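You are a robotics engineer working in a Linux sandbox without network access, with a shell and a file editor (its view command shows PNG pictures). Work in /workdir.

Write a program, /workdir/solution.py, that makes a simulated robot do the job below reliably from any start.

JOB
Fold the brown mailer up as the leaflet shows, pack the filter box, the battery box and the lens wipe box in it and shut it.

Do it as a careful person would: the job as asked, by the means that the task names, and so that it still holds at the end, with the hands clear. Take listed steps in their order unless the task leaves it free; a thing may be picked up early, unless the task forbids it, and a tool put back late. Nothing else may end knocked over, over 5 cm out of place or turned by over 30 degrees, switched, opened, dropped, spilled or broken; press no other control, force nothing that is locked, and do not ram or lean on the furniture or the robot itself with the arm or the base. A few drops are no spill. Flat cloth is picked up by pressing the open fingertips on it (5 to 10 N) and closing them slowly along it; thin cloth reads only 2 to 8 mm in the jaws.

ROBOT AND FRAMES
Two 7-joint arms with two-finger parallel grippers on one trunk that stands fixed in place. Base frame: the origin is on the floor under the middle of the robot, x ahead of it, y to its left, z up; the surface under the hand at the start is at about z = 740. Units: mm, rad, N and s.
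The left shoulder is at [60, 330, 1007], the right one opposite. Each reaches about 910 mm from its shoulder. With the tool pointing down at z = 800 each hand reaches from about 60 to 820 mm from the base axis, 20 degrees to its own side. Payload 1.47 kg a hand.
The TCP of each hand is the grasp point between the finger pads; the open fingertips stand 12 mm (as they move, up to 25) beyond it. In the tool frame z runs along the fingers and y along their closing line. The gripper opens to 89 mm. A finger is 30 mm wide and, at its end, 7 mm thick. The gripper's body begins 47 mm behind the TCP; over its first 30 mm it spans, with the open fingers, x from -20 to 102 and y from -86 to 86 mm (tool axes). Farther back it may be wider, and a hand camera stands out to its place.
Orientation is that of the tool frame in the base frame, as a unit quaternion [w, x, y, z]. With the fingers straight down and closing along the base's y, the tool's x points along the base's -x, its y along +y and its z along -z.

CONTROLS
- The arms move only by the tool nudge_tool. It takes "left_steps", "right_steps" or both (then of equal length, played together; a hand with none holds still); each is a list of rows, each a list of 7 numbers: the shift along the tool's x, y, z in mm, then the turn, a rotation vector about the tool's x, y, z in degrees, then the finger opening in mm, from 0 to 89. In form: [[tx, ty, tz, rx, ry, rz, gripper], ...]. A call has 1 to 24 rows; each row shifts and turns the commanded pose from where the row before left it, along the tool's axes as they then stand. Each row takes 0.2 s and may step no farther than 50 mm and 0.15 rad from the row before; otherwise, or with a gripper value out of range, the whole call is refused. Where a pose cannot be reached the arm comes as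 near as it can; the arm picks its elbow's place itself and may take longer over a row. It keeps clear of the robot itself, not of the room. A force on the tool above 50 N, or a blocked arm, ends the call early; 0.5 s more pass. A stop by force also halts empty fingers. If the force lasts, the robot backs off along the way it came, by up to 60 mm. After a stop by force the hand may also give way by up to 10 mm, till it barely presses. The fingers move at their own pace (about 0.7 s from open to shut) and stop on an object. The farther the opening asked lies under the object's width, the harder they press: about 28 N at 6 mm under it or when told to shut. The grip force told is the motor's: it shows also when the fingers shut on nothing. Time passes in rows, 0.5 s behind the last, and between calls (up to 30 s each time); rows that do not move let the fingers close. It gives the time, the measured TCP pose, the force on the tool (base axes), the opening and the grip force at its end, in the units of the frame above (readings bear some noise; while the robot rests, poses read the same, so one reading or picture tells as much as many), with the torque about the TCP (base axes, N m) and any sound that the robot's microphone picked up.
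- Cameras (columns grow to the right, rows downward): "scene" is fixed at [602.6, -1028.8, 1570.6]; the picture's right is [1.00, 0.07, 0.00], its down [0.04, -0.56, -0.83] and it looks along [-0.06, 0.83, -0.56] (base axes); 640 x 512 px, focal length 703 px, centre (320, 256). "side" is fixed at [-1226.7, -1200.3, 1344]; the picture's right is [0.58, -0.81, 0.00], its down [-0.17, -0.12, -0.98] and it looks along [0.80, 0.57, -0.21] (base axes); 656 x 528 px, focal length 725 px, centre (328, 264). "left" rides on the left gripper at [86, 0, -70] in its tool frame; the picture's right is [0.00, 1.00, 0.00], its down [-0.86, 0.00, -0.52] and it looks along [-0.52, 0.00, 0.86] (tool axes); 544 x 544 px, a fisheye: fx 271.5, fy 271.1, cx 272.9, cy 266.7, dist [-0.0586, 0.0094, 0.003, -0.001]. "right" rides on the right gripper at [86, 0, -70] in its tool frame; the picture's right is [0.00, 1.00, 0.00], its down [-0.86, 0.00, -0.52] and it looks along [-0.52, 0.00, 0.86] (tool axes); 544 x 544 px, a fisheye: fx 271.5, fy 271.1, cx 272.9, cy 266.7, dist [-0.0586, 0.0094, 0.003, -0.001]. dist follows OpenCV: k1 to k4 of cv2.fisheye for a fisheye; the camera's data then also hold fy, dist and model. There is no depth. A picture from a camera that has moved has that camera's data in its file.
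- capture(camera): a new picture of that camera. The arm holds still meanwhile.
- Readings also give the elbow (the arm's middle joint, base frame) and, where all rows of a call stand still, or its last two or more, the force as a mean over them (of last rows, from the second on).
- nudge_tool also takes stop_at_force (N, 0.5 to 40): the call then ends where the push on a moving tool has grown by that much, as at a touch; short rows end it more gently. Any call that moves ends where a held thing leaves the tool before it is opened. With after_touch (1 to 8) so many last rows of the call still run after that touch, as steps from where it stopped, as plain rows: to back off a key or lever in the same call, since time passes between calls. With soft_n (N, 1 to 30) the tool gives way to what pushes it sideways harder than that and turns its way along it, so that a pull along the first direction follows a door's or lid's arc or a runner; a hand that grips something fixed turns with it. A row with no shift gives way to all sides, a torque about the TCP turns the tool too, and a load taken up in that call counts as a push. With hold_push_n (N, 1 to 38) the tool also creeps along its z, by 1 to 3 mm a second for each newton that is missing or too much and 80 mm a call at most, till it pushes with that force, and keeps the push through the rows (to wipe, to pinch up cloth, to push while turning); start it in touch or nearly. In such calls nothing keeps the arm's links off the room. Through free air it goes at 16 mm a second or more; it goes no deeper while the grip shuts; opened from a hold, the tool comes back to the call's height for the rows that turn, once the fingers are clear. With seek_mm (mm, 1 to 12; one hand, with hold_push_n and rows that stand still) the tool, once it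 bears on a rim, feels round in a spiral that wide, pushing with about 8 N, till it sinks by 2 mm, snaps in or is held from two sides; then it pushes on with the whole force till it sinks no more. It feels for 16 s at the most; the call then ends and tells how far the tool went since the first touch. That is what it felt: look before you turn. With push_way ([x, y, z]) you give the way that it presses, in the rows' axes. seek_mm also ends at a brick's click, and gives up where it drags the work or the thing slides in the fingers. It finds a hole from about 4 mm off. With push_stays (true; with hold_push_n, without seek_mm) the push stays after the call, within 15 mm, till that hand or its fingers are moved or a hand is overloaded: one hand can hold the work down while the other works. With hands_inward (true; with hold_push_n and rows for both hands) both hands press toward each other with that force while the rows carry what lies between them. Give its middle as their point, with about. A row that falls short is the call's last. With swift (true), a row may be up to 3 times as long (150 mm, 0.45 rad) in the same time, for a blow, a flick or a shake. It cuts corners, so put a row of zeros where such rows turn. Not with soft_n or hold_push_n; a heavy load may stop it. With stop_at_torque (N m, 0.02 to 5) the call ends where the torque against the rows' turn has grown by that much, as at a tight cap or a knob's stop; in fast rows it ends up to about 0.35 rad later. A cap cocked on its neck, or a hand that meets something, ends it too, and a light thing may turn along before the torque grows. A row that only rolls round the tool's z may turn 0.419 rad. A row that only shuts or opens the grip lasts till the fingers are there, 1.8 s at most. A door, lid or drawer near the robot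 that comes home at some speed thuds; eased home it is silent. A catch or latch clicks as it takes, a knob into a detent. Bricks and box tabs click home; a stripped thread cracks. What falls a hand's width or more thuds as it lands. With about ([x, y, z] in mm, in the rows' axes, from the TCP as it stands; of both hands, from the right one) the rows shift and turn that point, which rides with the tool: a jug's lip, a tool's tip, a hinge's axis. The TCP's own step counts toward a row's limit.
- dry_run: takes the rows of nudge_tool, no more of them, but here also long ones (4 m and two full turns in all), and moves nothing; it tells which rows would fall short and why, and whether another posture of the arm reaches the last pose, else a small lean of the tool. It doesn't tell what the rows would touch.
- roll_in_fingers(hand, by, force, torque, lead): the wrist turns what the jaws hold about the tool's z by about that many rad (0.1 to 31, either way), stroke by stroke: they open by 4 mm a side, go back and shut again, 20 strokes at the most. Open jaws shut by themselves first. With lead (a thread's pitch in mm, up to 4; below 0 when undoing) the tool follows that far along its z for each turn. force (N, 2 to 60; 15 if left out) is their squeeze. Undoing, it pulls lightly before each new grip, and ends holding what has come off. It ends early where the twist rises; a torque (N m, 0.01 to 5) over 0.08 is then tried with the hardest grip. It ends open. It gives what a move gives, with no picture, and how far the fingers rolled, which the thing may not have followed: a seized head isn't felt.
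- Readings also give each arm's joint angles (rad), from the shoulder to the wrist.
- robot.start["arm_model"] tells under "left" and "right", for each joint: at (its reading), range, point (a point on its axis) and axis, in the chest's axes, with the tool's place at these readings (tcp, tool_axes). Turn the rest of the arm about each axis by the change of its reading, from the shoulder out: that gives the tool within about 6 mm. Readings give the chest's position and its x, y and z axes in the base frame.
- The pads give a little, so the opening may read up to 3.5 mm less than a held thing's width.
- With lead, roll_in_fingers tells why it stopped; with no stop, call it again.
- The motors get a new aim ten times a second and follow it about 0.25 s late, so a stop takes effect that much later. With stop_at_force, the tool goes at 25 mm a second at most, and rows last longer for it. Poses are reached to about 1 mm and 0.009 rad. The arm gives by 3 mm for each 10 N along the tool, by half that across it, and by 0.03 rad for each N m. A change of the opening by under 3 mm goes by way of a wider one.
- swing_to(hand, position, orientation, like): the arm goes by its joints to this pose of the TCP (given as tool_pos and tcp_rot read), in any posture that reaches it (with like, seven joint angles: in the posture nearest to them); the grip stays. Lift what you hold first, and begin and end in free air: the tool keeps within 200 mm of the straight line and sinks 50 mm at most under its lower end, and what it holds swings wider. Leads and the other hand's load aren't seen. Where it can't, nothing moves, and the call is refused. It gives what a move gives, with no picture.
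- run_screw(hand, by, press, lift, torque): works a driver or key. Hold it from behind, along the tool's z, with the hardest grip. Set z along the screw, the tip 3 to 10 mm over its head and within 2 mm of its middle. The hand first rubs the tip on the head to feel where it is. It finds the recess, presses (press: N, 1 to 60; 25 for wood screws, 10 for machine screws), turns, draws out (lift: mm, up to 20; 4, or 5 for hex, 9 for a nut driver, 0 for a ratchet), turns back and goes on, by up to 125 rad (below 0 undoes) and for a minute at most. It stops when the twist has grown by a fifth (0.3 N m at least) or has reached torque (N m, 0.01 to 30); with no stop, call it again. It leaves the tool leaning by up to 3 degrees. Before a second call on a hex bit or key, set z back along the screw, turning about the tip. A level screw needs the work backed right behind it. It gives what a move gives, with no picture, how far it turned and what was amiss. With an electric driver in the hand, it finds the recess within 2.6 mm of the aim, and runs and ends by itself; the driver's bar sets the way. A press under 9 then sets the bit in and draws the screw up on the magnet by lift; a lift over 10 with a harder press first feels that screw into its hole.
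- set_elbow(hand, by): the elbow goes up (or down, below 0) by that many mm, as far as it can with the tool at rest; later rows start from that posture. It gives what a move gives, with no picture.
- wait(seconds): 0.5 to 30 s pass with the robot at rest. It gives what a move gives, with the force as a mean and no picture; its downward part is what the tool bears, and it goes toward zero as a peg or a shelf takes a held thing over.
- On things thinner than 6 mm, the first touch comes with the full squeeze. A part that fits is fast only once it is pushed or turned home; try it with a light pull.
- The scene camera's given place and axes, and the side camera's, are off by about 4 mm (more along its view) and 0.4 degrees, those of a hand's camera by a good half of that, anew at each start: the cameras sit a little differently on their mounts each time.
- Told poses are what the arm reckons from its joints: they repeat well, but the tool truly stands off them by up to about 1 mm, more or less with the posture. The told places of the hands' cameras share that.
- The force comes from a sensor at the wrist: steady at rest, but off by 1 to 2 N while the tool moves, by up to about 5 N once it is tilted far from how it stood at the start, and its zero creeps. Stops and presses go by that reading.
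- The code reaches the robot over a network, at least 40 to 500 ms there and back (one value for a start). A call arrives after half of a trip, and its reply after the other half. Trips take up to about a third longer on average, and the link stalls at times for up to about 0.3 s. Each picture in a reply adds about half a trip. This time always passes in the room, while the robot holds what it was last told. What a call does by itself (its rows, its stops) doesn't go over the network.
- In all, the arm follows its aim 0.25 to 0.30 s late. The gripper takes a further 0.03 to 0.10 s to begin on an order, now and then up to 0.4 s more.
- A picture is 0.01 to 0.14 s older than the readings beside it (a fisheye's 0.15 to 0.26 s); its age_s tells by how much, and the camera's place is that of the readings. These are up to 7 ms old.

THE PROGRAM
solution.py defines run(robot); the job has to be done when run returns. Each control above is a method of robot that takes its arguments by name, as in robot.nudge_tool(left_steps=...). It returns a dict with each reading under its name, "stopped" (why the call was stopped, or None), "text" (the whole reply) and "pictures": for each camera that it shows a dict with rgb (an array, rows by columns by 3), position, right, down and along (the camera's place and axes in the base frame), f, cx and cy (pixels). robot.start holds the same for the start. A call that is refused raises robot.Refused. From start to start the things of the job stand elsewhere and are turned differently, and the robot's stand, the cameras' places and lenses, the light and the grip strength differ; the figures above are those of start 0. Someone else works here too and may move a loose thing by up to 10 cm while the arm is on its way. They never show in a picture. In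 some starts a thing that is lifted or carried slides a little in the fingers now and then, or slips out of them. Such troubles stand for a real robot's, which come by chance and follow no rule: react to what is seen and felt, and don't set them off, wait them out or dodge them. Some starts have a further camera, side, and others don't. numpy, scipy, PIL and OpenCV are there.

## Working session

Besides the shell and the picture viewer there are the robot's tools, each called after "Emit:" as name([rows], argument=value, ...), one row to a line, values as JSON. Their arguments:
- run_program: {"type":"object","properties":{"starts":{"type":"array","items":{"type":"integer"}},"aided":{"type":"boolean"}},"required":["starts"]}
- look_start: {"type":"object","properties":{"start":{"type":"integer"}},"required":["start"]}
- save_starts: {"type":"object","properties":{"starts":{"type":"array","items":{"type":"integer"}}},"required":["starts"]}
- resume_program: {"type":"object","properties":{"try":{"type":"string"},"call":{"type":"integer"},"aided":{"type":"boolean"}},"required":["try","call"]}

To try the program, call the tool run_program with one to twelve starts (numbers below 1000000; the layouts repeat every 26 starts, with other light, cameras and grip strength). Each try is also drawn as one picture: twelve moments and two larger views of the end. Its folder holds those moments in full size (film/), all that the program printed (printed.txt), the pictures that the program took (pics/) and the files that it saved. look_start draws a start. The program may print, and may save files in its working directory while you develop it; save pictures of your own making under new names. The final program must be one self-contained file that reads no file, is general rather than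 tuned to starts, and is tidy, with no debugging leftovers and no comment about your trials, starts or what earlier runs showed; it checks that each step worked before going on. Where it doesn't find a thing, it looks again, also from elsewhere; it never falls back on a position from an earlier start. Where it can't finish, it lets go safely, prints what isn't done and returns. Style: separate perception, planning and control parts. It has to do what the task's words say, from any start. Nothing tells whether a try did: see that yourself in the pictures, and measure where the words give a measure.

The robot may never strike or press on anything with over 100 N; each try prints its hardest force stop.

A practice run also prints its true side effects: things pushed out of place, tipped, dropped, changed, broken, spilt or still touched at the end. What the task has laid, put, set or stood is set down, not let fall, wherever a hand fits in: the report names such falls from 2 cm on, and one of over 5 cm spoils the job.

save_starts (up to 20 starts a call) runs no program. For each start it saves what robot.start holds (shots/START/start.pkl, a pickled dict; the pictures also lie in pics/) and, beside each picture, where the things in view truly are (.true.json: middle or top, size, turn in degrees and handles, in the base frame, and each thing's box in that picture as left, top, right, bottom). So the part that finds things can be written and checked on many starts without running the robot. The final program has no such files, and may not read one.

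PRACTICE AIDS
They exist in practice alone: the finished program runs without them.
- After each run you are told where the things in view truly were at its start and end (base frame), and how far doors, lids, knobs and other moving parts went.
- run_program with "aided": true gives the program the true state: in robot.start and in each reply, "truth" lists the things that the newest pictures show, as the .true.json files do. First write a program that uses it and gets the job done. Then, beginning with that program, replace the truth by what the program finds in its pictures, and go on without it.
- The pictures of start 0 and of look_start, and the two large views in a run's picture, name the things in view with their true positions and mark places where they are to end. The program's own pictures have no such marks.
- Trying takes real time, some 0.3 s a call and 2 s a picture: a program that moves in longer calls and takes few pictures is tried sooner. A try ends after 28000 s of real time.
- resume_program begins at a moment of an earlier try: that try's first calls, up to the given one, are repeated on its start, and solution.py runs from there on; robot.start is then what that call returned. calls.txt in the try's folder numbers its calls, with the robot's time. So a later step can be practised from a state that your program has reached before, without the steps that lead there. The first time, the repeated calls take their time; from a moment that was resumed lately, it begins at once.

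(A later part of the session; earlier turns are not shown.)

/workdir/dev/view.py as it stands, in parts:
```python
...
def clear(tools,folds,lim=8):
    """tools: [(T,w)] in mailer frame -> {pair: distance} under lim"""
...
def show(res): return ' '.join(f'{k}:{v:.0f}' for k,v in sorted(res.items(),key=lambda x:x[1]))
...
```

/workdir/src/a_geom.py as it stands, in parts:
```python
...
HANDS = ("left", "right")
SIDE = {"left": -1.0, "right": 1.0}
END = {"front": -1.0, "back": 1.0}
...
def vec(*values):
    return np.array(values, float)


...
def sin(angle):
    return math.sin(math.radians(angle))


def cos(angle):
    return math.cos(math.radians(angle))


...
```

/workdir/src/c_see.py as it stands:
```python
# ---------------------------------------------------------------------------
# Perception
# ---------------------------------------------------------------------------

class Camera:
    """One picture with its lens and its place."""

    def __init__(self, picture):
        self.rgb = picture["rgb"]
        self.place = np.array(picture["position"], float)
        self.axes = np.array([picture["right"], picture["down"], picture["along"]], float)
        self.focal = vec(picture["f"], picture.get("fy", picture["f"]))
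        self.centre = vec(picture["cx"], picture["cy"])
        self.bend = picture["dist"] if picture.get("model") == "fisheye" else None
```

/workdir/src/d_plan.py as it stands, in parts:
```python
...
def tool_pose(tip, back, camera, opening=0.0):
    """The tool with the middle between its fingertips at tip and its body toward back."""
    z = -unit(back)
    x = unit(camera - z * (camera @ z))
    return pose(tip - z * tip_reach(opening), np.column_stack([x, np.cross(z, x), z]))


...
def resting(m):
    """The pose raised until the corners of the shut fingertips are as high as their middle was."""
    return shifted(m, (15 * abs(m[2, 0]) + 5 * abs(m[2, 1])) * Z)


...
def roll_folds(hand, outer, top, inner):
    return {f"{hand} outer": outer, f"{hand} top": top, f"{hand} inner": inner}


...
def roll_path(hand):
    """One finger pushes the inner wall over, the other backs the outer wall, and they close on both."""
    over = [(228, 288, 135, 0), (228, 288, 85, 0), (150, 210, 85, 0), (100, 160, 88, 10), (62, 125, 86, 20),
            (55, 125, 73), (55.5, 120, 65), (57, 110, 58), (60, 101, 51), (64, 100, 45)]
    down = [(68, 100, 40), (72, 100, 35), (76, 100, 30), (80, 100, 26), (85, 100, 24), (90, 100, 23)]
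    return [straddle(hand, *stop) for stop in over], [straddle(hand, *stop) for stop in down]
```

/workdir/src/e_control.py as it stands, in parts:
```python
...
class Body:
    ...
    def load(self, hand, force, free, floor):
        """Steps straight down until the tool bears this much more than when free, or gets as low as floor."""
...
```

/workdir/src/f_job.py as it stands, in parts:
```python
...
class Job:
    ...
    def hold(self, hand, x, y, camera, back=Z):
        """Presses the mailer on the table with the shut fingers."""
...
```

```bash
cd /workdir && cat src/e_control.py src/f_job.py
```

```text
# ---------------------------------------------------------------------------
# Control
# ---------------------------------------------------------------------------

SLIPPED = "left the tool"


class Body:
    """The two arms: their readings, and moves given as tool poses in the base frame."""

    def __init__(self, robot):
        self.robot = robot
        self.reading = robot.start
        self.clicks = 0
        self.arms = {hand: Arm(robot.start, hand) for hand in HANDS}
        self.aim = {hand: self.pose(hand) for hand in HANDS}
        self.opening = {hand: min(OPEN, self.width(hand)) for hand in HANDS}

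    def pose(self, hand):
        w, x, y, z = self.reading[hand + "_tcp_rot"]
        return pose(self.reading[hand + "_tool_pos"], Rotation.from_quat([x, y, z, w]).as_matrix())

    def force(self, hand):
        return np.array(self.reading[hand + "_force"], float)

    def torque(self, hand):
        return np.array(self.reading[hand + "_torque"], float)

    def width(self, hand):
        return float(self.reading[hand + "_width"])

    def joints(self, hand):
        return np.array(self.reading[hand + "_joint angles"], float)

    def picture(self, camera):
        return Camera(self.robot.capture(camera=camera)["pictures"][camera])

    def take(self, reading):
        self.reading = reading
        self.clicks += str(reading.get("heard") or "").count("click")

    def wait(self, seconds=0.5):
        self.take(self.robot.wait(seconds=seconds))

    def rows(self, paths, step, turn):
        """Cuts the paths (hand: [(pose, opening), ...]) into rows that are played together."""
        rows = {hand: [] for hand in paths}
        for stops in zip(*paths.values()):
            gaps = [apart(self.aim[hand], goal) for hand, (goal, _) in zip(paths, stops)]
            count = max(1, math.ceil(max(max(d / step, a / turn) for d, a in gaps) - 1e-6))
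            for hand, (goal, opening) in zip(paths, stops):
                begin = self.aim[hand]
                if opening is not None:
                    self.opening[hand] = float(min(OPEN, max(0.0, opening)))
                for i in range(1, count + 1):
                    now = blend(begin, goal, i / count)
                    change = inverse(self.aim[hand]) @ now
                    rows[hand].append([*map(float, change[:3, 3]),
                                       *map(float, np.degrees(rotvec(change[:3, :3]))), self.opening[hand]])
                    self.aim[hand] = now
        return rows

    def move(self, paths, step=40.0, turn=8.0, **options):
        """Plays the paths. Returns why the move was stopped, or None."""
        rows = self.rows(paths, step, turn)
        count = len(next(iter(rows.values())))
        size = math.ceil(count / math.ceil(count / 24))
        for first in range(0, count, size):
            steps = {hand + "_steps": rows[hand][first:first + size] for hand in rows}
            self.take(self.robot.nudge_tool(**steps, **options))
            if self.reading["stopped"]:
                break
        if self.reading["stopped"] or "hold_push_n" in options:
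            for hand in paths:
                self.aim[hand] = self.pose(hand)
        return self.reading["stopped"]

    def go(self, hand, path, **options):
        """A move of one hand that is not meant to be stopped."""
        self.together({hand: path}, **options)

    def together(self, paths, **options):
        stopped = self.move(paths, **options)
        if stopped:
            raise Trouble(f"a move was stopped: {stopped}")

    def work(self, hand, path, **options):
        """A move in which card may come and go between the fingers."""
        for stop in path:
            for _ in range(4):
                stopped = self.move({hand: [stop]}, **options)
                if not stopped:
                    break
                if SLIPPED not in stopped:
                    raise Trouble(f"a move was stopped: {stopped}")

    def touch(self, hand, goal, force=3.0, step=2.0):
        """Moves toward a pose until the hand feels something. Tells whether it did."""
        return bool(self.move({hand: [(goal, None)]}, step=step, stop_at_force=force))

    def grip(self, hand, opening):
        self.work(hand, [(self.aim[hand], opening)])

    def settle(self, hand):
        """Lets the tool give way until it sits square on what it grips."""
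        self.move({hand: [(self.aim[hand], None)] * 10}, soft_n=3)
        self.aim[hand] = self.pose(hand)

    def load(self, hand, force, free, floor):
        """Steps straight down until the tool bears this much more than when free, or gets as low as floor."""
        for _ in range(24):
            push = self.force(hand) - free
            if push[2] > force - 1.5 or self.pose(hand)[2, 3] < floor:
                break
            step = 0.35 * push * (1, 1, 0) - min(4.0, 0.5 * (force - push[2])) * Z
            self.work(hand, [(shifted(self.aim[hand], step), None)], step=2)
            self.job.note("load", self.width(hand), self.force(hand) - free, self.pose(hand)[2, 3] - 740)

    def press(self, hand, force):
        """From a touch, presses straight down and keeps it up. The arm would give outward under the load."""
        inward = unit((self.arms[hand].points[0] - self.aim[hand][:3, 3]) * (1, 1, 0))
        self.go(hand, [(shifted(self.aim[hand], force * (0.27 * inward - 0.5 * Z)), None)], step=3)
        self.bear_down(hand, force, 4, push_stays=True)

    def bear_down(self, hand, force, rows, **options):
        self.move({hand: [(self.aim[hand], None)] * rows}, hold_push_n=force,
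                push_way=[float(v) for v in -self.aim[hand][2, :3]], **options)

    def swing(self, hand, goal, joints):
        x, y, z, w = Rotation.from_matrix(goal[:3, :3]).as_quat()
        self.reading = self.robot.swing_to(hand=hand, position=[float(v) for v in goal[:3, 3]],
                                           orientation=[float(v) for v in (w, x, y, z)],
                                           like=[float(v) for v in joints])
        self.aim[hand] = self.pose(hand)
        if self.reading["stopped"]:
            raise Trouble(f"a swing was stopped: {self.reading['stopped']}")


# ---------------------------------------------------------------------------
# The job
# ---------------------------------------------------------------------------

class Job:
    def __init__(self, robot):
        self.body = Body(robot)
        self.frame = None
        self.body.job = self
        self.folds = {}

    def placed(self, path):
        return [(self.frame @ m, opening) for m, opening in path]

    def go(self, hand, path, **options):
        self.body.go(hand, self.placed(path), **options)

    def where(self, hand):
        return inverse(self.frame) @ self.body.aim[hand]

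    def felt(self, hand):
        return self.frame[:3, :3].T @ self.body.force(hand)

    def come(self, hand, path):
        """Brings a hand over the path's first pose, in a posture that suits the whole path."""
        path = self.placed([(upright(path[0][0], CRUISE), path[0][1])] + path)
        joints, cost = best_posture(self.body.arms[hand], [m for m, _ in path])
        if cost > 6.0:
            raise Trouble(f"the {hand} arm does not reach its work")
        self.body.swing(hand, path[0][0], joints)
        self.body.opening[hand] = path[0][1]

    def rise(self, hand, distance=60.0):
        away = drawn_back(self.where(hand), distance)
        self.go(hand, [(away, None), (upright(away, CRUISE), None)])

    def park(self, hand):
        goal = pose((330, -SIDE[hand] * 300, self.frame[2, 3] + CRUISE), spin(Z, 180) @ np.diag([-1.0, 1, -1]))
        self.body.swing(hand, goal, best_posture(self.body.arms[hand], [goal])[0])

    def hold(self, hand, x, y, camera, back=Z):
        """Presses the mailer on the table with the shut fingers."""
        spot = resting(tool_pose(vec(x, y, CARD), back, camera))
        self.come(hand, [(spot, 0.0)])
        self.go(hand, [(shifted(spot, 100 * Z), 0.0), (shifted(spot, 6 * Z), 0.0)])
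        free = self.body.force(hand)
        if not self.body.touch(hand, self.frame @ shifted(spot, -6 * Z)):
            raise Trouble("the mailer is not under the hand")
        self.note("touched", self.where(hand)[:3, 3] - spot[:3, 3])
        self.body.press(hand, 24.0)
        self.note("held", self.where(hand)[:3, 3] - spot[:3, 3], self.body.force(hand) - free)

    def lift(self, hand, crease, camera, pin, then):
        """Raises a flat panel by its edge. The path that is to follow decides the posture."""
        def at(beyond, drop):
            tip = crease.at(crease.reach + beyond, 0) - drop * Z
            return crease.finger(tip, LIFT_LEAN, camera, LIFT_OPENING)
        self.come(hand, [at(8, 0)] + then)
        self.go(hand, [at(8, -90), at(8, -6)])
        free = self.felt(hand)
        self.body.touch(hand, self.frame @ at(8, 7)[0])
        drop = at(8, 0)[0][2, 3] - self.where(hand)[2, 3] + 0.7
        self.go(hand, [at(8, drop), at(-5, drop)], step=3)
        for _ in range(3):
            push = (self.felt(hand) - free) @ crease.out
            self.note("lift", drop, self.felt(hand) - free, self.felt(OTHER[hand]))
            if abs(push - pin) < 1.5:
                break
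            crease.point += crease.out * (push - pin) / 2.0
            self.go(hand, [at(-5, drop)], step=3)
        path = lifting_path(crease, camera, drop)
        self.go(hand, path[:3], step=4)
        self.note("lifting", self.felt(hand) - free)
        self.go(hand, path[3:6], step=4)
        self.note("lifting", self.felt(hand) - free)
        self.go(hand, path[6:], step=6)
        self.note("lifted")

    def overbend(self, hand, there, back, seconds=5.0):
        """Holds a crease bent past its mark until it has taken the fold, and eases it back."""
        self.go(hand, there, step=10, turn=5)
        self.body.wait(seconds)
        self.note("peak", self.felt(hand))
        self.go(hand, back, step=10, turn=5)

    def raise_wall(self, wall):
        end = END[wall]
        crease = Crease(f"right {wall} ear", along=end * (FLOOR_Y + 26))
        there, back = wall_path(wall)
        self.hold("left", -20, end * (FLOOR_Y + 22), -X)
        self.lift("right", crease, end * Y, 8.0, there)
        self.go("right", shovel_path(crease, end * Y, 60) + [ear_grasp(wall, 0, 60, LIFT_OPENING)], step=8)
        self.body.grip("right", 0)
        self.note("grasp", self.body.width("right"))
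        self.rise("left")
        self.park("left")
        self.overbend("right", there, back, 6.0)
        self.body.grip("right", 30)
        self.rise("right")
        self.note("risen")

    def hold_floor(self, hand):
        side = SIDE[hand]
        self.hold(hand, side * 35, 0, -Y, vec(side * sin(10), 0, cos(10)))

    def hold_ears(self, hand):
        path = squaring_path(hand)
        self.come(hand, path)
        self.go(hand, path[:2])
        for stop in path[2:-1]:
            self.go(hand, [stop], step=1.5)
            self.note("square", self.body.width(hand), self.felt(hand))
        if not self.body.touch(hand, self.frame @ path[-1][0], 4.0):
            raise Trouble("the ears are not under the hand")
        self.note("touched", self.where(hand)[:3, 3], self.felt(hand))
        self.body.press(hand, 12.0)
        self.note("held", self.where(hand)[:3, 3], self.felt(hand))

    def fold_ear(self, hand, wall):
        there, back = ear_path(hand, wall)
        self.come(hand, there)
        self.go(hand, there[:2])
        for stop in there[2:]:
            self.go(hand, [stop], step=8)
            self.note("ear", self.felt(hand))
        self.body.wait(4)
        self.go(hand, back, step=10)
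        self.rise(hand)
        self.note("ear done")

    def raise_side(self, hand):
        crease = Crease(f"{hand} inner")
        there, back = side_path(hand)
        self.lift(hand, crease, Y, 9.0, there)
        self.go(hand, shovel_path(crease, Y, 75) + [inner_grasp(hand, 0, 67, LIFT_OPENING)], step=8)
        self.body.grip(hand, 0)
        self.note("grasp", self.body.width(hand), self.felt(hand))
        self.overbend(hand, there, back, 3.0)
        self.body.grip(hand, 30)
        self.note("open", self.felt(hand))
        self.rise(hand)
        self.note("risen")

    def roll_side(self, hand):
        body = self.body
        over, down = roll_path(hand)
        self.come(hand, over + down)
        self.go(hand, over[:2])
        self.go(hand, over[2:], step=8, turn=4)
        self.note("over", self.felt(hand))
        free, clicks = body.force(hand), body.clicks
        if self.ease:
            body.work(OTHER[hand], [(shifted(body.aim[OTHER[hand]], self.ease * Z), None)], step=2)
        self.note("eased", self.felt(OTHER[hand]))
        body.work(hand, self.placed(down), step=4, turn=4)
        body.grip(hand, 0)
        self.note("pinch", body.width(hand), self.felt(hand))
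        body.settle(hand)
        self.note("soft", body.width(hand), self.felt(hand), self.where(hand)[:3, 3])
        body.grip(hand, 6.5)
        body.load(hand, 39, free, (self.frame @ straddle(hand, 90, 100, 4)[0])[2, 3])
        body.wait(3)
        self.note("pressed", body.clicks - clicks, self.felt(hand))
        body.work(hand, [(body.pose(hand), None)], step=3)
        self.note("unloaded", self.felt(hand))
        if body.clicks == clicks:
            raise Trouble("no click")
        body.grip(hand, 30)
        self.rise(hand)
        self.note("rolled")
```

```bash
cd /workdir && cat dev/hook.py dev/x2.py dev/build.sh dev/view.py /tmp/t3.py
```

```text
np.set_printoptions(suppress=True, precision=1, linewidth=200)
AB={'left':'L','right':'R','front':'f','back':'b','inner':'in','outer':'out','wall':'','lid':'lid','tuck':'tuck','flap':'','ear':'e','wing':'w','top':'top'}
def angles(truth):
    o=[]
    for t in truth or []:
        if 'now' in t and abs(t['now'])>0.9: o.append(''.join(AB[x] for x in t['name'].split()[2:])+'=%.0f'%t['now'])
        if t['name']=='brown mailer': o.append('~%d,%d,%d y%.0f'%(*t['centre'],t['yaw'])+(' t%.0f'%t['tilt'] if t['tilt'] else ''))
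    return ' '.join(sorted(o))
_seen={}
def _note(self,tag,*v):
    out=[]
    for a in angles(self.body.reading.get('truth')).replace(' y','_y').replace(' t0','').split():
        k=a.split('=')[0] if '=' in a else '~'
        if _seen.get(k)!=a: out.append(a)
        _seen[k]=a
    print('%5.1f'%self.body.reading['time'],tag,*[np.round(x,1) if not isinstance(x,str) else x for x in v],'|',*out)
Job.note=_note
def shot(job,*cams):
    for c in cams or ('scene',):
        r=job.body.robot.capture(camera=c); print('   pic',c,angles(r.get('truth')))
def true_folds(truth):
    f={}
    for t in truth:
        if 'now' in t:
            n=t['name'][13:].replace(' wall top',' top').replace(' wall','').replace('lid wing','wing').replace(' flap','')
            f[n]=t['now']
    return f
def true_frame(truth):
    """mailer frame from the rounded truth"""
    m=[t for t in truth if t['name']=='brown mailer'][0]
    f=true_folds(truth); P=[((0,0,0),m['centre'])]
    for t,n in zip([t for t in truth if 'now' in t],f):
        if n in('front','back','left outer','right outer') or (n.split()[-1] in('top','inner') and n.split()[0]+' outer' in f):
            P.append((carry(panel_pose(PANELS[n][0],f),vec(*PANELS[n][1],MID)),t['pivot']))
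    a=np.array([p for p,_ in P],float); b=np.array([p for _,p in P],float)
    r=least_squares(lambda v:np.r_[(carry(flat_pose(*v,740),a)-b)[:,:2].ravel(),v[2]-m['yaw']],[*m['centre'][:2],m['yaw']]).x
    return flat_pose(*r,740)
def refresh(job,cam='scene'):
    t=job.body.robot.capture(camera=cam)['truth']; print('   ',angles(t)); job.frame=true_frame(t); job.folds.update(true_folds(t))
def begin(robot):
    job=Job(robot); job.frame=true_frame(robot.start['truth']); job.folds=true_folds(robot.start['truth']); return job

_STD=('time','chest','truth','left_tool_pos','right_tool_pos','left_tcp_rot','right_tcp_rot','left_force','right_force','left_mean','right_mean','left_torque','right_torque','left_width','right_width','left_finger','right_finger','left_joint','right_joint','left_elbow','right_elbow','left_still','right_still','left joints allow','right joints allow')
class _Spy:
    def __init__(s,r): s._r=r; s.start=r.start; s.Refused=r.Refused
    def __getattr__(s,n):
        f=getattr(s._r,n)
        def g(*a,**k):
            r=f(*a,**k)
            if n!='capture':
                for l in r['text'].split('\n'):
                    if l.strip() and not l.startswith(_STD) and 'stop_at_force' not in k: print('   >>',l[:150])
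            return r
        return g
_init=Body.__init__
def _inited(self,robot): _init(self,_Spy(robot))
Body.__init__=_inited
def run(robot):
    job=Job(robot); job.frame=flat_pose(516,-10,-85.3,740); b=job.body; job.ease=0
    try:
        refresh(job)
        job.hold_floor('right')
        job.raise_side('left')
        job.roll_side('left')
        job.park('left'); job.rise('right'); job.park('right')
        refresh(job)
    except Trouble as e: print('TROUBLE',e); shot(job,'scene','right','left')
#!/bin/bash
# build.sh [experiment]  -> solution.py
cd /workdir
if [ -z "$1" ]; then cat src/[a-z]_*.py > solution.py; else cat src/[a-z]_*.py dev/hook.py dev/$1.py > solution.py; fi
python3 -c "compile(open('/workdir/solution.py').read(),'s','exec')"
"""offline clearance model and drawing"""
import sys,pickle; sys.path.insert(0,'/workdir/dev')
exec(''.join(open('/workdir/src/'+f).read() for f in ('a_geom.py','b_model.py','c_see.py','d_plan.py')))
np.set_printoptions(suppress=True,precision=1,linewidth=170)
from scipy.spatial import ConvexHull, cKDTree
def boxp(x0,x1,y0,y1,z0,z1): return np.array([[x,y,z] for x in(x0,x1) for y in(y0,y1) for z in(z0,z1)],float)
def grip_parts(w):
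    t=tip_reach(w); P={}
    for s in(-1,1):
        h=w/2
        P['fin%d'%s]=np.vstack([boxp(-15,15,h,h+7,t-1,t),boxp(-16,16,h,h+10,t-38,t-37)])*[1,s,1]
        P['kn%d'%s]=np.vstack([boxp(-16,16,h+2,h+18,t-40,t-38),boxp(-14,14,h+10,h+33,t-67,t-56)])*[1,s,1]
        P['lk%d'%s]=np.vstack([boxp(-8,8,h+20,h+33+8*w/89,t-67,t-60),boxp(-8,8,30,45+20*w/89,-95,-85)])*[1,s,1]
    P['body']=np.vstack([boxp(-20,28,-42,42,-48,-47),boxp(-30,34,-50,50,-90,-89),boxp(-37,37,-38,38,-150,-149)])
    P['cam']=np.array([[x,y,z] for x,z in((76,-76),(102,-61),(114,-85),(88,-100)) for y in(-16,16)],float)
    P['arm']=np.array([[x,y,z] for x,z in((38,-115),(38,-126),(86,-98),(82,-88)) for y in(-8,8)],float)
    P['box']=boxp(-58,-30,-17,17,-120,-77)
    P['wrist']=np.array([[42*cos(a),42*sin(a),z] for a in range(0,360,45) for z in(-150,-290)])
    return P
_c={}
def hull_pts(V,d=4):
    H=ConvexHull(V); out=[]
    for s in H.simplices:
        a,b,c=V[s]; n=int(max(np.linalg.norm(a-b),np.linalg.norm(a-c),np.linalg.norm(b-c))/d)+1
        i,j=np.meshgrid(np.arange(n+1),np.arange(n+1)); m=i+j<=n
        out.append(a+(b-a)*(i[m]/n)[:,None]+(c-a)*(j[m]/n)[:,None])
    o=np.vstack(out); return o[np.unique((o/d*1.3).round(),axis=0,return_index=True)[1]]
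def grip_cloud(w):
    k=round(w/2)
    if k not in _c:
        P=grip_parts(2*k); L=[(n,hull_pts(v,2.5 if n[:3]=='fin' else 5)) for n,v in P.items()]
        _c[k]=(np.vstack([p for n,p in L]),np.array([n for n,p in L for _ in p]))
    return _c[k]
_p={}
def panel_pts(n):
    if n not in _p:
        o=np.array(PANELS[n][3],np.float32); lo,hi=o.min(0),o.max(0)
        G=[(x,y,MID) for x in np.linspace(lo[0],hi[0],int((hi[0]-lo[0])/3)+2) for y in np.linspace(lo[1],hi[1],int((hi[1]-lo[1])/3)+2) if cv2.pointPolygonTest(o,(float(x),float(y)),True)>-0.5]
        _p[n]=np.array(G)
    return _p[n]
def clear(tools,folds,lim=8):
    """tools: [(T,w)] in mailer frame -> {pair: distance} under lim"""
    res={}; C=[]
    for i,(T,w) in enumerate(tools):
        p,l=grip_cloud(w); q=carry(T,p); C.append((q,l)); tr=cKDTree(q)
        for part in set(l):
            z=q[l==part,2].min()
            if z<lim and part[:3]!='fin': res[f'{i}{part}-table']=z
        for n in PANELS:
            d,j=tr.query(carry(panel_pose(n,folds),panel_pts(n)),distance_upper_bound=lim+1.5)
            m=np.isfinite(d)
            for dd,jj in zip(d[m],j[m]):
                k=f'{i}{l[jj]}-{n}'; res[k]=min(res.get(k,99),dd-1.5)
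    if len(C)==2:
        d,j=cKDTree(C[0][0]).query(C[1][0]); k=d.argmin()
        if d[k]<40: res[f'HH {C[0][1][j[k]]}-{C[1][1][k]}']=d[k]
    return res
def draw(tools,folds,views=((0,0),(90,0),(0,89.9),(35,30)),S=0.9,size=420,ctr=(0,30,110)):
    F=[]
    for n in PANELS:
        o=np.array(PANELS[n][3],float); F.append((carry(panel_pose(n,folds),np.c_[o,np.full(len(o),MID)]),(90,140,190),1))
    for i,(T,w) in enumerate(tools):
        for n,v in grip_parts(w).items():
            q=carry(T,v)
            for s in ConvexHull(v).simplices: F.append((q[s],((200,120,120),(120,190,120))[i] if n in('body','wrist') else (90,90,90),0))
    ims=[]
    for az,el in views:
        R=spin(X,el)@spin(Z,-az); im=np.full((size,size,3),255,np.uint8)
        G=[((q-ctr)@R.T,c,e) for q,c,e in F]
        if el==0: cv2.line(im,(0,int(size/2+ctr[2]*S)),(size,int(size/2+ctr[2]*S)),(0,0,0))
        for q,c,e in sorted(G,key=lambda g:-g[0][:,1].mean()):
            n=np.cross(q[1]-q[0],q[2]-q[0]); sh=0.65+0.35*abs(n@unit(vec(.3,-.8,.5)))/(np.linalg.norm(n)+1e-9)
            uv=(np.c_[q[:,0],-q[:,2]]*S+size/2).astype(np.int32); cv2.fillPoly(im,[uv],tuple(x*sh for x in c))
        for q,c,e in G:
            if e: cv2.polylines(im,[(np.c_[q[:,0],-q[:,2]]*S+size/2).astype(np.int32)],True,(0,0,160),1)
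        ims.append(im)
    return np.hstack(ims)
def start(s): return pickle.load(open(f'/workdir/shots/{s}/start.pkl','rb'))
def show(res): return ' '.join(f'{k}:{v:.0f}' for k,v in sorted(res.items(),key=lambda x:x[1]))
S8=start(8); ARM={h:Arm(S8,h) for h in HANDS}; M8=flat_pose(519.3,-2.6,-87.8,740)
def feas(h,poses,M=M8,verbose=False):
    P=[M@p for p in poses]; P=[upright(P[0],740+CRUISE)]+P
    j,c=best_posture(ARM[h],P)
    if j is None: print(h,'no posture'); return
    np.set_printoptions(precision=2); J=[]; q=j
    for g in steps_along(P):
        q,m=ARM[h].solve(g,q); J.append(np.r_[q,np.linalg.svd(ARM[h].reach(q)[2],compute_uv=False)[-1],ARM[h].forward(q)[1][2:,1].max()])
    J=np.array(J); print(h,'cost %.2f'%c,'min',J.min(0),'max',J.max(0))
    if verbose: print(J)
    np.set_printoptions(precision=1)
exec(open('/workdir/dev/view.py').read())
def holder(h): s=SIDE[h]; return (resting(tool_pose(vec(s*35,0,3),vec(s*sin(10),0,cos(10)),-Y)),0)
def worst(paths,skip=()):
    W={}
    for tools,F in paths:
        for k,v in clear(tools,F,lim=12).items(): W[k]=min(W.get(k,99),v)
    return show({k:v for k,v in W.items() if not any(w in k for w in skip)})
for b in(66,80,90):
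    F={'front':b,'back':b,**{f'{h} {w} ear':84 for h in HANDS for w in END},**roll_folds('right',41,2,26)}
    print(b,'side',worst([([holder('right'),inner_grasp('left',o,i)],{**F,**roll_folds('left',o,8,i)}) for o,i in[(0,67),(15,54),(30,41),(45,28),(60,16),(72,7),(82,0)]],('1fin',)))
    print(b,'ears',worst([([p],{**F,**roll_folds('left',45,2,28)}) for p in squaring_path('left')],('fin',)))
    for w in END: print(b,w,worst([([holder('right'),p],{'front':b,'back':b}) for p in ear_path('left',w)[0]],(' ear',)))
F={'front':90,'back':90,**{f'{h} {w} ear':90 for h in HANDS for w in END},**roll_folds('right',90,90,90),**roll_folds('left',90,90,90)}
o,d=roll_path('left'); print('roll',worst([([holder('right'),p],F) for p in o+d],('left',)))
for x,y in((516,-9),(545,-70)):
  for h in HANDS: feas(h,[holder(h)[0]],flat_pose(x,y,-90,740))
```

```bash
cd /workdir && ls runs | tail -3; ls runs/047_start8 runs/047_start8/film runs/047_start8/pics | head -60; ls start0/pics shots/8 shots/8/pics
```

```text
045_start8
046_start8
047_start8
runs/047_start8:
calls.txt
film
film.png
pics
printed.txt
solution.py

runs/047_start8/film:
00_0s.png
01_19s.png
02_49s.png
03_68s.png
04_96s.png
05_117s.png
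06_154s.png
07_183s.png
08_231s.png
09_272s.png
10_337s.png
11_367s.png

runs/047_start8/pics:
206_scene.json
206_scene.png
shots/8:
pics
start.pkl

shots/8/pics:
000_left.json
000_left.png
000_left.true.json
000_right.json
000_right.png
000_right.true.json
000_scene.json
000_scene.png
000_scene.true.json
000_side.json
000_side.png
000_side.true.json

start0/pics:
000_left.json
000_left.png
000_right.json
000_right.png
000_scene.json
000_scene.png
000_side.json
000_side.png
```

View /workdir/start0/pics/000_scene.png

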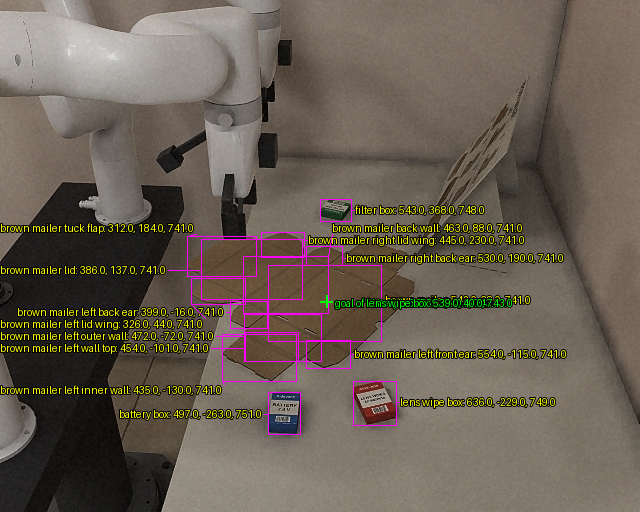

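```bash
cd /workdir && cat > /tmp/t4.py <<'E'
exec(open('/workdir/dev/view.py').read())
def worst(paths,skip=()):
    W={}
    for tools,F in paths:
        for k,v in clear(tools,F,lim=14).items(): W[k]=min(W.get(k,99),v)
    return show({k:v for k,v in W.items() if not any(w in k for w in skip)})
for x,y,lean,ft in((25,-12,3,0),(30,-10,5,3),(25,-5,3,5),(20,-10,5,3)):
  def holder(h): s=SIDE[h]; return (resting(tool_pose(vec(s*x,y,3),vec(s*sin(lean),-sin(ft),cos(lean)),-Y)),0)
  print(x,y,lean,ft)
  F={'front':90,'back':90,**{f'{h} {w} ear':90 for h in HANDS for w in END},**roll_folds('right',90,90,90),**roll_folds('left',90,90,90)}
  o,d=roll_path('left'); print('  roll',worst([([holder('right'),p],F) for p in o+d],('left',)))
E
python3 /tmp/t4.py
```

```text
25 -12 3 0
  roll 0fin-1-floor:0 0fin1-floor:0 HH body-lk-1:0 HH body-body:25
30 -10 5 3
  roll 0fin-1-floor:0 0fin1-floor:1 HH body-lk-1:7 0body-right top:13 0body-right inner:13 HH body-body:33
25 -5 3 5
  roll 0fin-1-floor:0 0fin1-floor:0 HH body-lk-1:1 HH body-body:25
20 -10 5 3
  roll 0fin-1-floor:0 HH body-lk-1:1 0fin1-floor:1 HH body-body:23
```

```bash
cd /workdir && sed -i 's/for x,y,lean,ft in(.*/for x,y,lean,ft in((45,-10,0,0),(42,-8,2,2),(48,-8,0,2),(40,-8,3,2)):/' /tmp/t4.py && python3 /tmp/t4.py
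```

```text
45 -10 0 0
  roll 0fin-1-floor:0 0fin1-floor:0 0body-right top:9 0body-right inner:9 0kn-1-right inner:12 0box-lid:12 HH body-lk-1:13 0body-right outer:13 HH body-body:39
42 -8 2 2
  roll 0fin-1-floor:0 0fin1-floor:0 0body-right top:8 0body-right inner:8 0body-right outer:13 0kn-1-right inner:13 HH body-lk-1:13 0box-lid:14 0body-right front ear:14 HH body-body:40
48 -8 0 2
  roll 0fin1-floor:0 0fin-1-floor:0 0body-right top:8 0body-right inner:8 0lk-1-right top:8 0lk-1-right inner:8 0kn-1-right inner:9 0kn-1-right top:9 0body-right outer:11 0kn-1-right front ear:13 0body-right front ear:13 0box-lid:14 HH body-lk-1:15
40 -8 3 2
  roll 0fin-1-floor:0 0fin1-floor:0 0body-right top:8 0body-right inner:8 0body-right outer:13 HH body-lk-1:13 0body-right front ear:14 0box-lid:14 HH body-body:40
```

```bash
cd /workdir && python3 - <<'E'
s=open('src/f_job.py').read()
s=s.replace("""        side = SIDE[hand]
        self.hold(hand, side * 35, 0, -Y, vec(side * sin(10), 0, cos(10)))""","""        self.hold(hand, SIDE[hand] * 44, -9, -Y, vec(0, -0.03, 1))""")
open('src/f_job.py','w').write(s)
E
dev/build.sh x2
```

```text
(no output)
```

Emit:
resume_program(try="047_start8", call=169, aided=true)

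```text
start 8: the program ran to its end; ended at 476 s after 54 calls; force stops 0; side effects: none; picture: runs/048_start8/film.png
truly, at the start (base frame, mm): brown mailer middle [519.0, -3.0, 741.0], turned -88.0 degrees; filter box middle [422.0, 283.0, 748.0], turned 164.0 degrees; brown mailer inside top [523.0, -2.0, 743.0], turned -88.0 degrees; battery box middle [412.0, -294.0, 751.0], turned -157.0 degrees; lens wipe box middle [686.0, -254.0, 749.0], turned 56.0 degrees; brown mailer right inner wall middle [526.0, -202.0, 741.0], turned to 0.0 degrees (shut 90.0, open 0.0); brown mailer right wall top middle [525.0, -167.0, 741.0], turned to 0.0 degrees (shut 90.0, open 0.0); brown mailer right front ear middle [432.0, -128.0, 741.0], turned to -0.0 degrees (shut 90.0, open 0.0); brown mailer right outer wall middle [524.0, -133.0, 741.0], turned to 0.0 degrees (shut 90.0, open 0.0); brown mailer right back ear middle [615.0, -122.0, 741.0], turned to 0.0 degrees (shut 90.0, open 0.0); brown mailer left front ear middle [423.0, 116.0, 741.0], turned to -0.0 degrees (shut 90.0, open 0.0); brown mailer front wall middle [426.0, -6.0, 741.0], turned to 0.0 degrees (shut 90.0, open 0.0); brown mailer left outer wall middle [515.0, 127.0, 741.0], turned to 0.0 degrees (shut 90.0, open 0.0); brown mailer left wall top middle [513.0, 162.0, 741.0], turned to 0.0 degrees (shut 90.0, open 0.0); brown mailer left inner wall middle [512.0, 196.0, 741.0], turned to 0.0 degrees (shut 90.0, open 0.0); brown mailer right lid wing middle [708.0, -106.0, 741.0], turned to 0.0 degrees (shut 90.0, open 0.0)
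truly, at the end (base frame, mm): brown mailer middle [510.0, -13.0, 742.0], turned -86.0 degrees; filter box middle [422.0, 283.0, 748.0], turned 164.0 degrees; brown mailer inside top [514.0, -13.0, 743.0], turned -86.0 degrees; battery box middle [412.0, -294.0, 751.0], turned -157.0 degrees; lens wipe box middle [686.0, -254.0, 749.0], turned 56.0 degrees; brown mailer left lid wing middle [572.0, 103.0, 865.0], turned to 0.1 degrees (shut 90.0, open 0.0); brown mailer right lid wing middle [589.0, -117.0, 865.0], turned to -1.3 degrees (shut 90.0, open 0.0); brown mailer right wall top middle [517.0, -108.0, 804.0], turned to 95.0 degrees (shut 90.0, open 0.0); brown mailer right front ear middle [482.0, -110.0, 773.0], turned to 89.5 degrees (shut 90.0, open 0.0); brown mailer left wall top middle [503.0, 82.0, 805.0], turned to 89.1 degrees (shut 90.0, open 0.0); brown mailer left front ear middle [467.0, 79.0, 773.0], turned to 89.5 degrees (shut 90.0, open 0.0); brown mailer right outer wall middle [518.0, -111.0, 773.0], turned to 89.6 degrees (shut 90.0, open 0.0); brown mailer right inner wall middle [517.0, -104.0, 773.0], turned to 85.2 degrees (shut 90.0, open 0.0); brown mailer left outer wall middle [503.0, 85.0, 773.0], turned to 89.5 degrees (shut 90.0, open 0.0); brown mailer tuck flap middle [587.0, -7.0, 952.0], turned to -0.0 degrees (shut 90.0, open 0.0); brown mailer left inner wall middle [503.0, 78.0, 774.0], turned to 90.3 degrees (shut 90.0, open 0.0)
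truly, parts that move: brown mailer right inner wall turns from 90 (shut) to 0 (open) degrees: 0 at the start, 0 to 140 on the way, 85.2 at the end; brown mailer right wall top turns from 90 (shut) to 0 (open) degrees: 0 at the start, 0 to 95 on the way, 95 at the end; brown mailer right front ear turns from 90 (shut) to 0 (open) degrees: -0 at the start, -0 to 90.2 on the way, 89.5 at the end; brown mailer right outer wall turns from 90 (shut) to 0 (open) degrees: 0 at the start, 0 to 90.5 on the way, 89.6 at the end; brown mailer right back ear turns from 90 (shut) to 0 (open) degrees: 0 at the start, 0 to 90.2 on the way, 89.5 at the end; brown mailer left front ear turns from 90 (shut) to 0 (open) degrees: -0 at the start, -0 to 90.1 on the way, 89.5 at the end; brown mailer front wall turns from 90 (shut) to 0 (open) degrees: 0 at the start, 0 to 92.2 on the way, 87.1 at the end; brown mailer left outer wall turns from 90 (shut) to 0 (open) degrees: 0 at the start, 0 to 90.4 on the way, 89.5 at the end
    Lfe=78 Rfe=90 Rin=90 Rlidw=-1 Rout=90 Rtop=89 ~515,-10,741 y-85
376.3 touched [ 0.4 -1.3  3.5] | Lbe=76 Lfe=78 Rbe=90 Rfe=90 Rin=90 Rlidw=-1 Rout=90 Rtop=89 b=91 f=90 lid=-1 ~515,-10,741_y-85
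379.3 held [ 0.5 -0.6  1.7] [ 0.7  0.5 22.9] | Rin=86 Rtop=94
387.1 lift 1.4 [-5.4 -1.2  3.7] [-0.7  0.8 23.3] |
387.9 lift 1.4 [-7.4 -0.4  3. ] [-0.7  0.4 23.5] |
388.7 lift 1.4 [-8.4 -1.7  4. ] [-0.6  0.5 23.4] |
391.1 lifting [-9.2 -0.4  2.1] | Lin=14 Ltop=13 ~515,-11,741_y-85
394.0 lifting [-1.8  0.8  0. ] | Lin=53 Lout=7 Ltop=12
396.0 lifted | Lin=24
401.4 grasp 2.6 [3.3 0.8 0.3] | Lin=55 Lout=8 Ltop=11 b=90 ~515,-11,742_y-85
408.3 peak [-0.7 -0.2 -4.5] | Lin=10 Lout=80 Ltop=-3 b=86 f=87 ~515,-10,746_y-85 t3
411.1 open [-0.4  0.   0.3] | Lin=27 Lout=45 Ltop=2 Rin=85 Rtop=95 ~515,-9,742_y-85
413.7 risen | Lbe=82 Lfe=85 ~515,-9,741_y-85
428.9 over [0.  1.6 2.9] | Lbe=90 Lfe=90 Lin=118 Lout=89 Ltop=10
428.9 eased [-1.3  1.  23.5] |
   >> stopped in row 2 (left hand): the held thing left the tool; the commanded pose is now the measured one
439.9 pinch 9.2 [1.8 2.3 3.4] | Lin=122 Lout=90 Ltop=58
442.5 soft 9.2 [-2.6  0.   1. ] [-95.6   0.1  53.5] | Lin=121 Ltop=59 ~515,-9,742_y-85
445.8 load 9.2 [-2.8  2.   5.1] 53.3 | Lin=120 Ltop=60 ~515,-9,741_y-85
447.6 load 9.2 [-2.2  2.1  8.8] 51.9 | Lin=119
448.7 load 9.2 [-1.6  0.6  9.5] 49.3 |
449.9 load 9.2 [0.2 0.5 9.5] 45.8 | Ltop=61
451.1 load 9.2 [-2.4  2.1 12.5] 42.9 |
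452.3 load 9.6 [-1.1  1.3 19.4] 41.9 | Lin=118
   >> heard: click, click
453.5 load 9.6 [-1.6  1.7 23.5] 39.7 | Lin=100 Ltop=80
454.6 load 9.6 [-2.6  1.3 31.1] 39.4 | Ltop=81
455.8 load 9.6 [-1.8  1.3 36.6] 38.5 | Lin=95 Ltop=86 ~515,-10,741_y-85
456.6 load 9.9 [ 0.7 -0.5 40.3] 38.4 | Lin=94
460.2 pressed 2 [ 1.3  5.  43.8] | Lin=91 Ltop=90
462.4 unloaded [1.8 1.4 3.1] | Lin=90
465.5 rolled | ~515,-10,742_y-85
    Lfe=90 Lin=90 Lout=90 Ltop=89 Rfe=90 Rin=85 Rlidw=-1 Rout=90 Rtop=95 ~510,-13,742 y-86
```

```bash
cd /workdir
tail -5 runs/048_start8/calls.txt; python3 - <<'E'
import json
t=json.load(open('/workdir/shots/8/pics/000_scene.true.json'))
for x in t['things'][:6]: print(x)
E
```

```text
219 465.5 s nudge_tool
220 469.2 s swing_to
221 471.8 s nudge_tool
222 475.8 s swing_to
223 475.9 s capture
{'name': 'brown mailer', 'centre': [519.0, -3.0, 741.0], 'size': [196.0, 123.0, 3.0], 'yaw': -88.0, 'tilt': 0, 'foot_top_z': [740.0, 743.0], 'box': [236, 232, 336, 329]}
{'name': 'filter box', 'centre': [422.0, 283.0, 748.0], 'size': [54.0, 54.0, 17.0], 'yaw': 164.0, 'tilt': 0, 'foot_top_z': [740.0, 757.0], 'box': [296, 153, 329, 181]}
{'name': 'brown mailer inside', 'top': [523.0, -2.0, 743.0], 'size': [152.0, 96.0], 'yaw': -88.0}
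{'name': 'battery box', 'centre': [412.0, -294.0, 751.0], 'size': [44.0, 64.0, 22.0], 'yaw': -157.0, 'tilt': 0, 'foot_top_z': [740.0, 762.0], 'box': [133, 354, 170, 395]}
{'name': 'lens wipe box', 'centre': [686.0, -254.0, 749.0], 'size': [48.0, 68.0, 18.0], 'yaw': 56.0, 'tilt': 0, 'foot_top_z': [740.0, 758.0], 'box': [276, 402, 320, 454]}
{'name': 'brown mailer right inner wall', 'centre': [526.0, -202.0, 741.0], 'handles': [[527.0, -225.0, 741.0]], 'moves': 'turns', 'axis': [-1.0, -0.04, 0.0], 'pivot': [525.0, -171.0, 741.0], 'now': 0.0, 'shut_open': [90.0, 0.0], 'box': [201, 334, 272, 389]}
```

View /workdir/runs/048_start8/film.png

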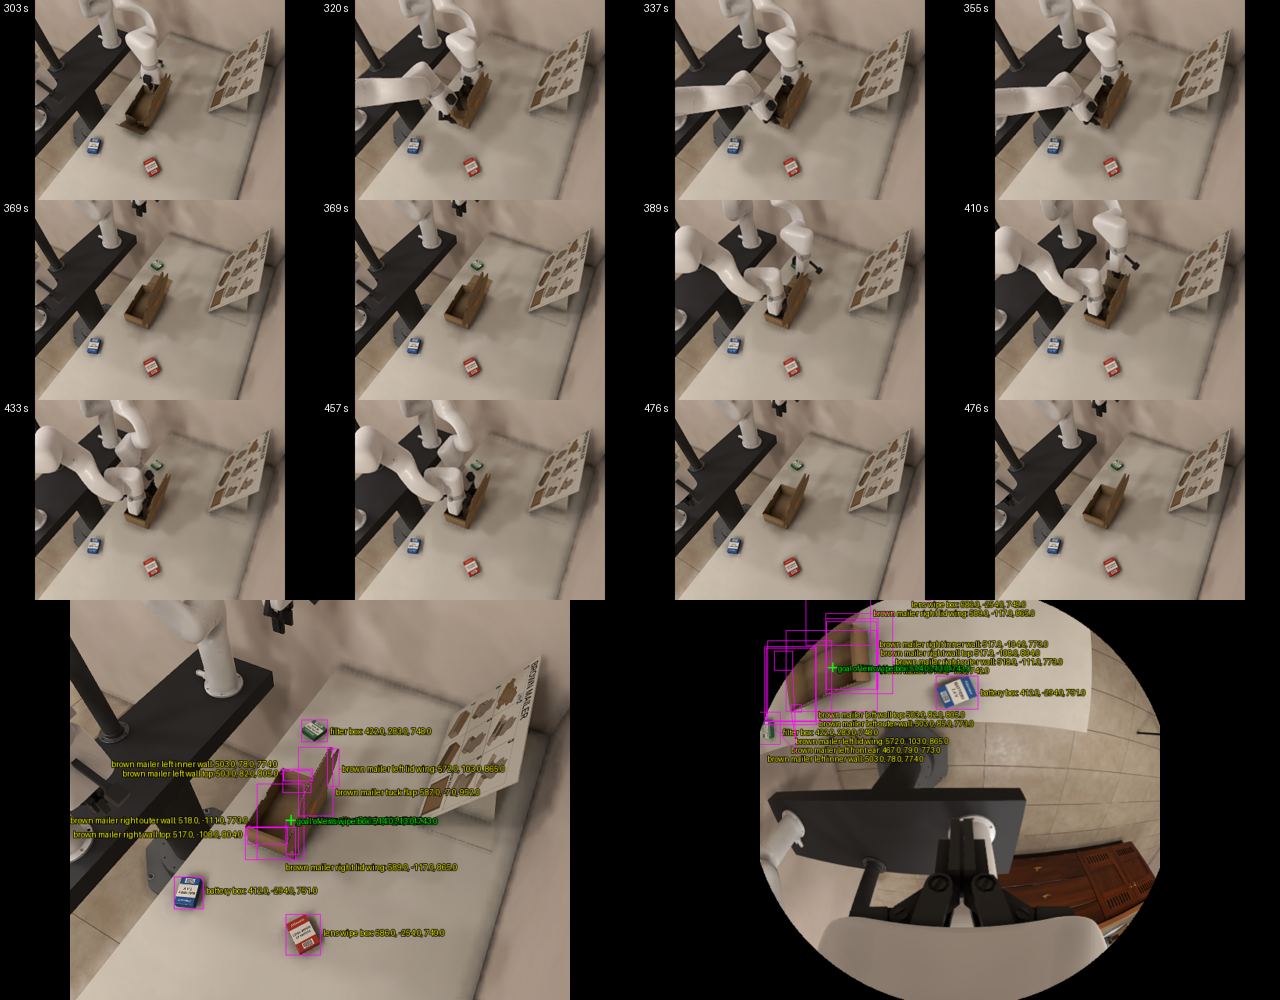

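```bash
cd /workdir && grep -h -E "touched|held " runs/02[1-9]*/printed.txt | cut -c1-110 | head -30; ls runs/048_start8/film
```

```text
 13.9 touched [ 0.8  0.5 -0.3] | M[519  -3 742] y-88 t0
 16.9 held [ 0.7  0.1 -0.7] [-1.3  2.5 25.2] | M[519  -3 742] y-88 t0
 70.0 touched [ 0.6  0.2 -0.4] | M[519  -3 742] y-88 t0 f=66
 73.0 held [ 0.3 -0.5 -0.8] [-4.   2.5 23.7] | M[519  -3 741] y-88 t0 f=66
125.3 touched [ 0.5 -0.1 -0.4] | M[519  -4 741] y-88 t0 Rfe=14 b=59 f=65
128.3 held [ 0.3 -1.  -0.7] [-3.6  3.  24.8] | M[519  -4 741] y-88 t0 Rfe=14 b=59 f=65
185.2 touched [-0.3  0.7  0.7] | M[519  -3 742] y-88 t0 Rbe=13 Rfe=12 Rin=155 Rtop=20 b=54 f=55
188.1 held [-0.2  0.4  0.1] [-4.1 -1.5 24.6] | M[519  -3 741] y-88 t0 Rbe=13 Rfe=12 Rin=155 Rtop=20 b=54 f=55
125.1 touched [0.7 1.2 0.7] | M[519  -4 741] y-88 t0 Rbe=14 Rfe=14 b=59 f=65
128.1 held [0.9 0.8 0.1] [-2.6  0.1 25.6] | M[519  -4 741] y-88 t0 Rbe=14 Rfe=14 b=59 f=65
183.7 touched [0.6 2.3 2.6] | Lbe=72 Lfe=82 Llidw=41 M[522  -6 741] y-90 t0 Rfe=14 b=48 f=55
186.7 held [-2.8  4.3 -0.4] [ 4.4  1.3 23.2] | Lbe=72 Lfe=78 Llidw=41 M[515 -10 742] y-94 t0 Rfe=14 b=48 f=59
 71.7   held [-0.7  1.5 -0.7] | M[524   0 743] y-88 t2 b=2 f=128
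110.2   held [-0.5  1.5 -0.7] | M[523   2 743] y-88 t2 b=2 f=128
148.6   held [-0.7  1.5 -1. ] | M[524   4 743] y-89 t2 b=2 f=128
158.8   held [ 0.8 -3.  12.2] | Lfe=-3 M[526   7 745] y-89 t2 Rin=1 Rout=-3 Rtop=1 b=1 f=137
188.4   held [-0.8 -2.1 10.8] | Lfe=-3 M[526   8 744] y-89 t1 Rin=1 Rout=-2 b=1 f=137
 10.5 touched [ 1.4  0.4 -0.2] | M[519  -3 742] y-88 t0
 13.4 held [ 1.2  0.1 -0.7] [-1.3  2.4 23.9] | M[519  -3 742] y-88 t0
 72.1 touched [ 1.5 -0.7 -0.3] | Lfe=-1 M[521  -5 742] y-89 t0 f=80
 75.1 held [ 1.2 -1.1 -0.8] [-3.2  0.6 24.5] | Lfe=-1 M[521  -5 741] y-89 t0 f=80
135.0 touched [0.5 1.  0.7] | Lfe=-1 M[516  -9 741] y-86 t0 Rbe=15 Rfe=13 b=76 f=78
138.0 held [0.5 0.7 0.2] [-3.6 -0.5 24.4] | Lfe=-1 M[516  -9 741] y-86 t0 Rbe=15 Rfe=13 b=76 f=78
199.0 touched [ 0.4 -0.3 -0.4] | Lbe=80 Lfe=85 M[516 -10 741] y-86 t0 Rfe=13 b=70 f=74
202.0 held [ 0.3 -0.7 -0.9] [-3.1  0.4 23.5] | Lbe=80 Lfe=84 M[516 -10 741] y-86 t0 Rfe=13 b=70 f=74
302.1 touched [-97.8  -0.2  78.3] [-1.  -0.1  3.7] | Rfe=87 b=84 f=91
304.7 held [-97.7  -2.2  74.8] [-0.7 -1.1 11.5] | Rfe=88 b=87 f=92
00_303s.png
01_320s.png
02_337s.png
03_355s.png
04_369s.png
05_369s.png
06_389s.png
07_410s.png
08_433s.png
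09_457s.png
10_476s.png
11_476s.png
```

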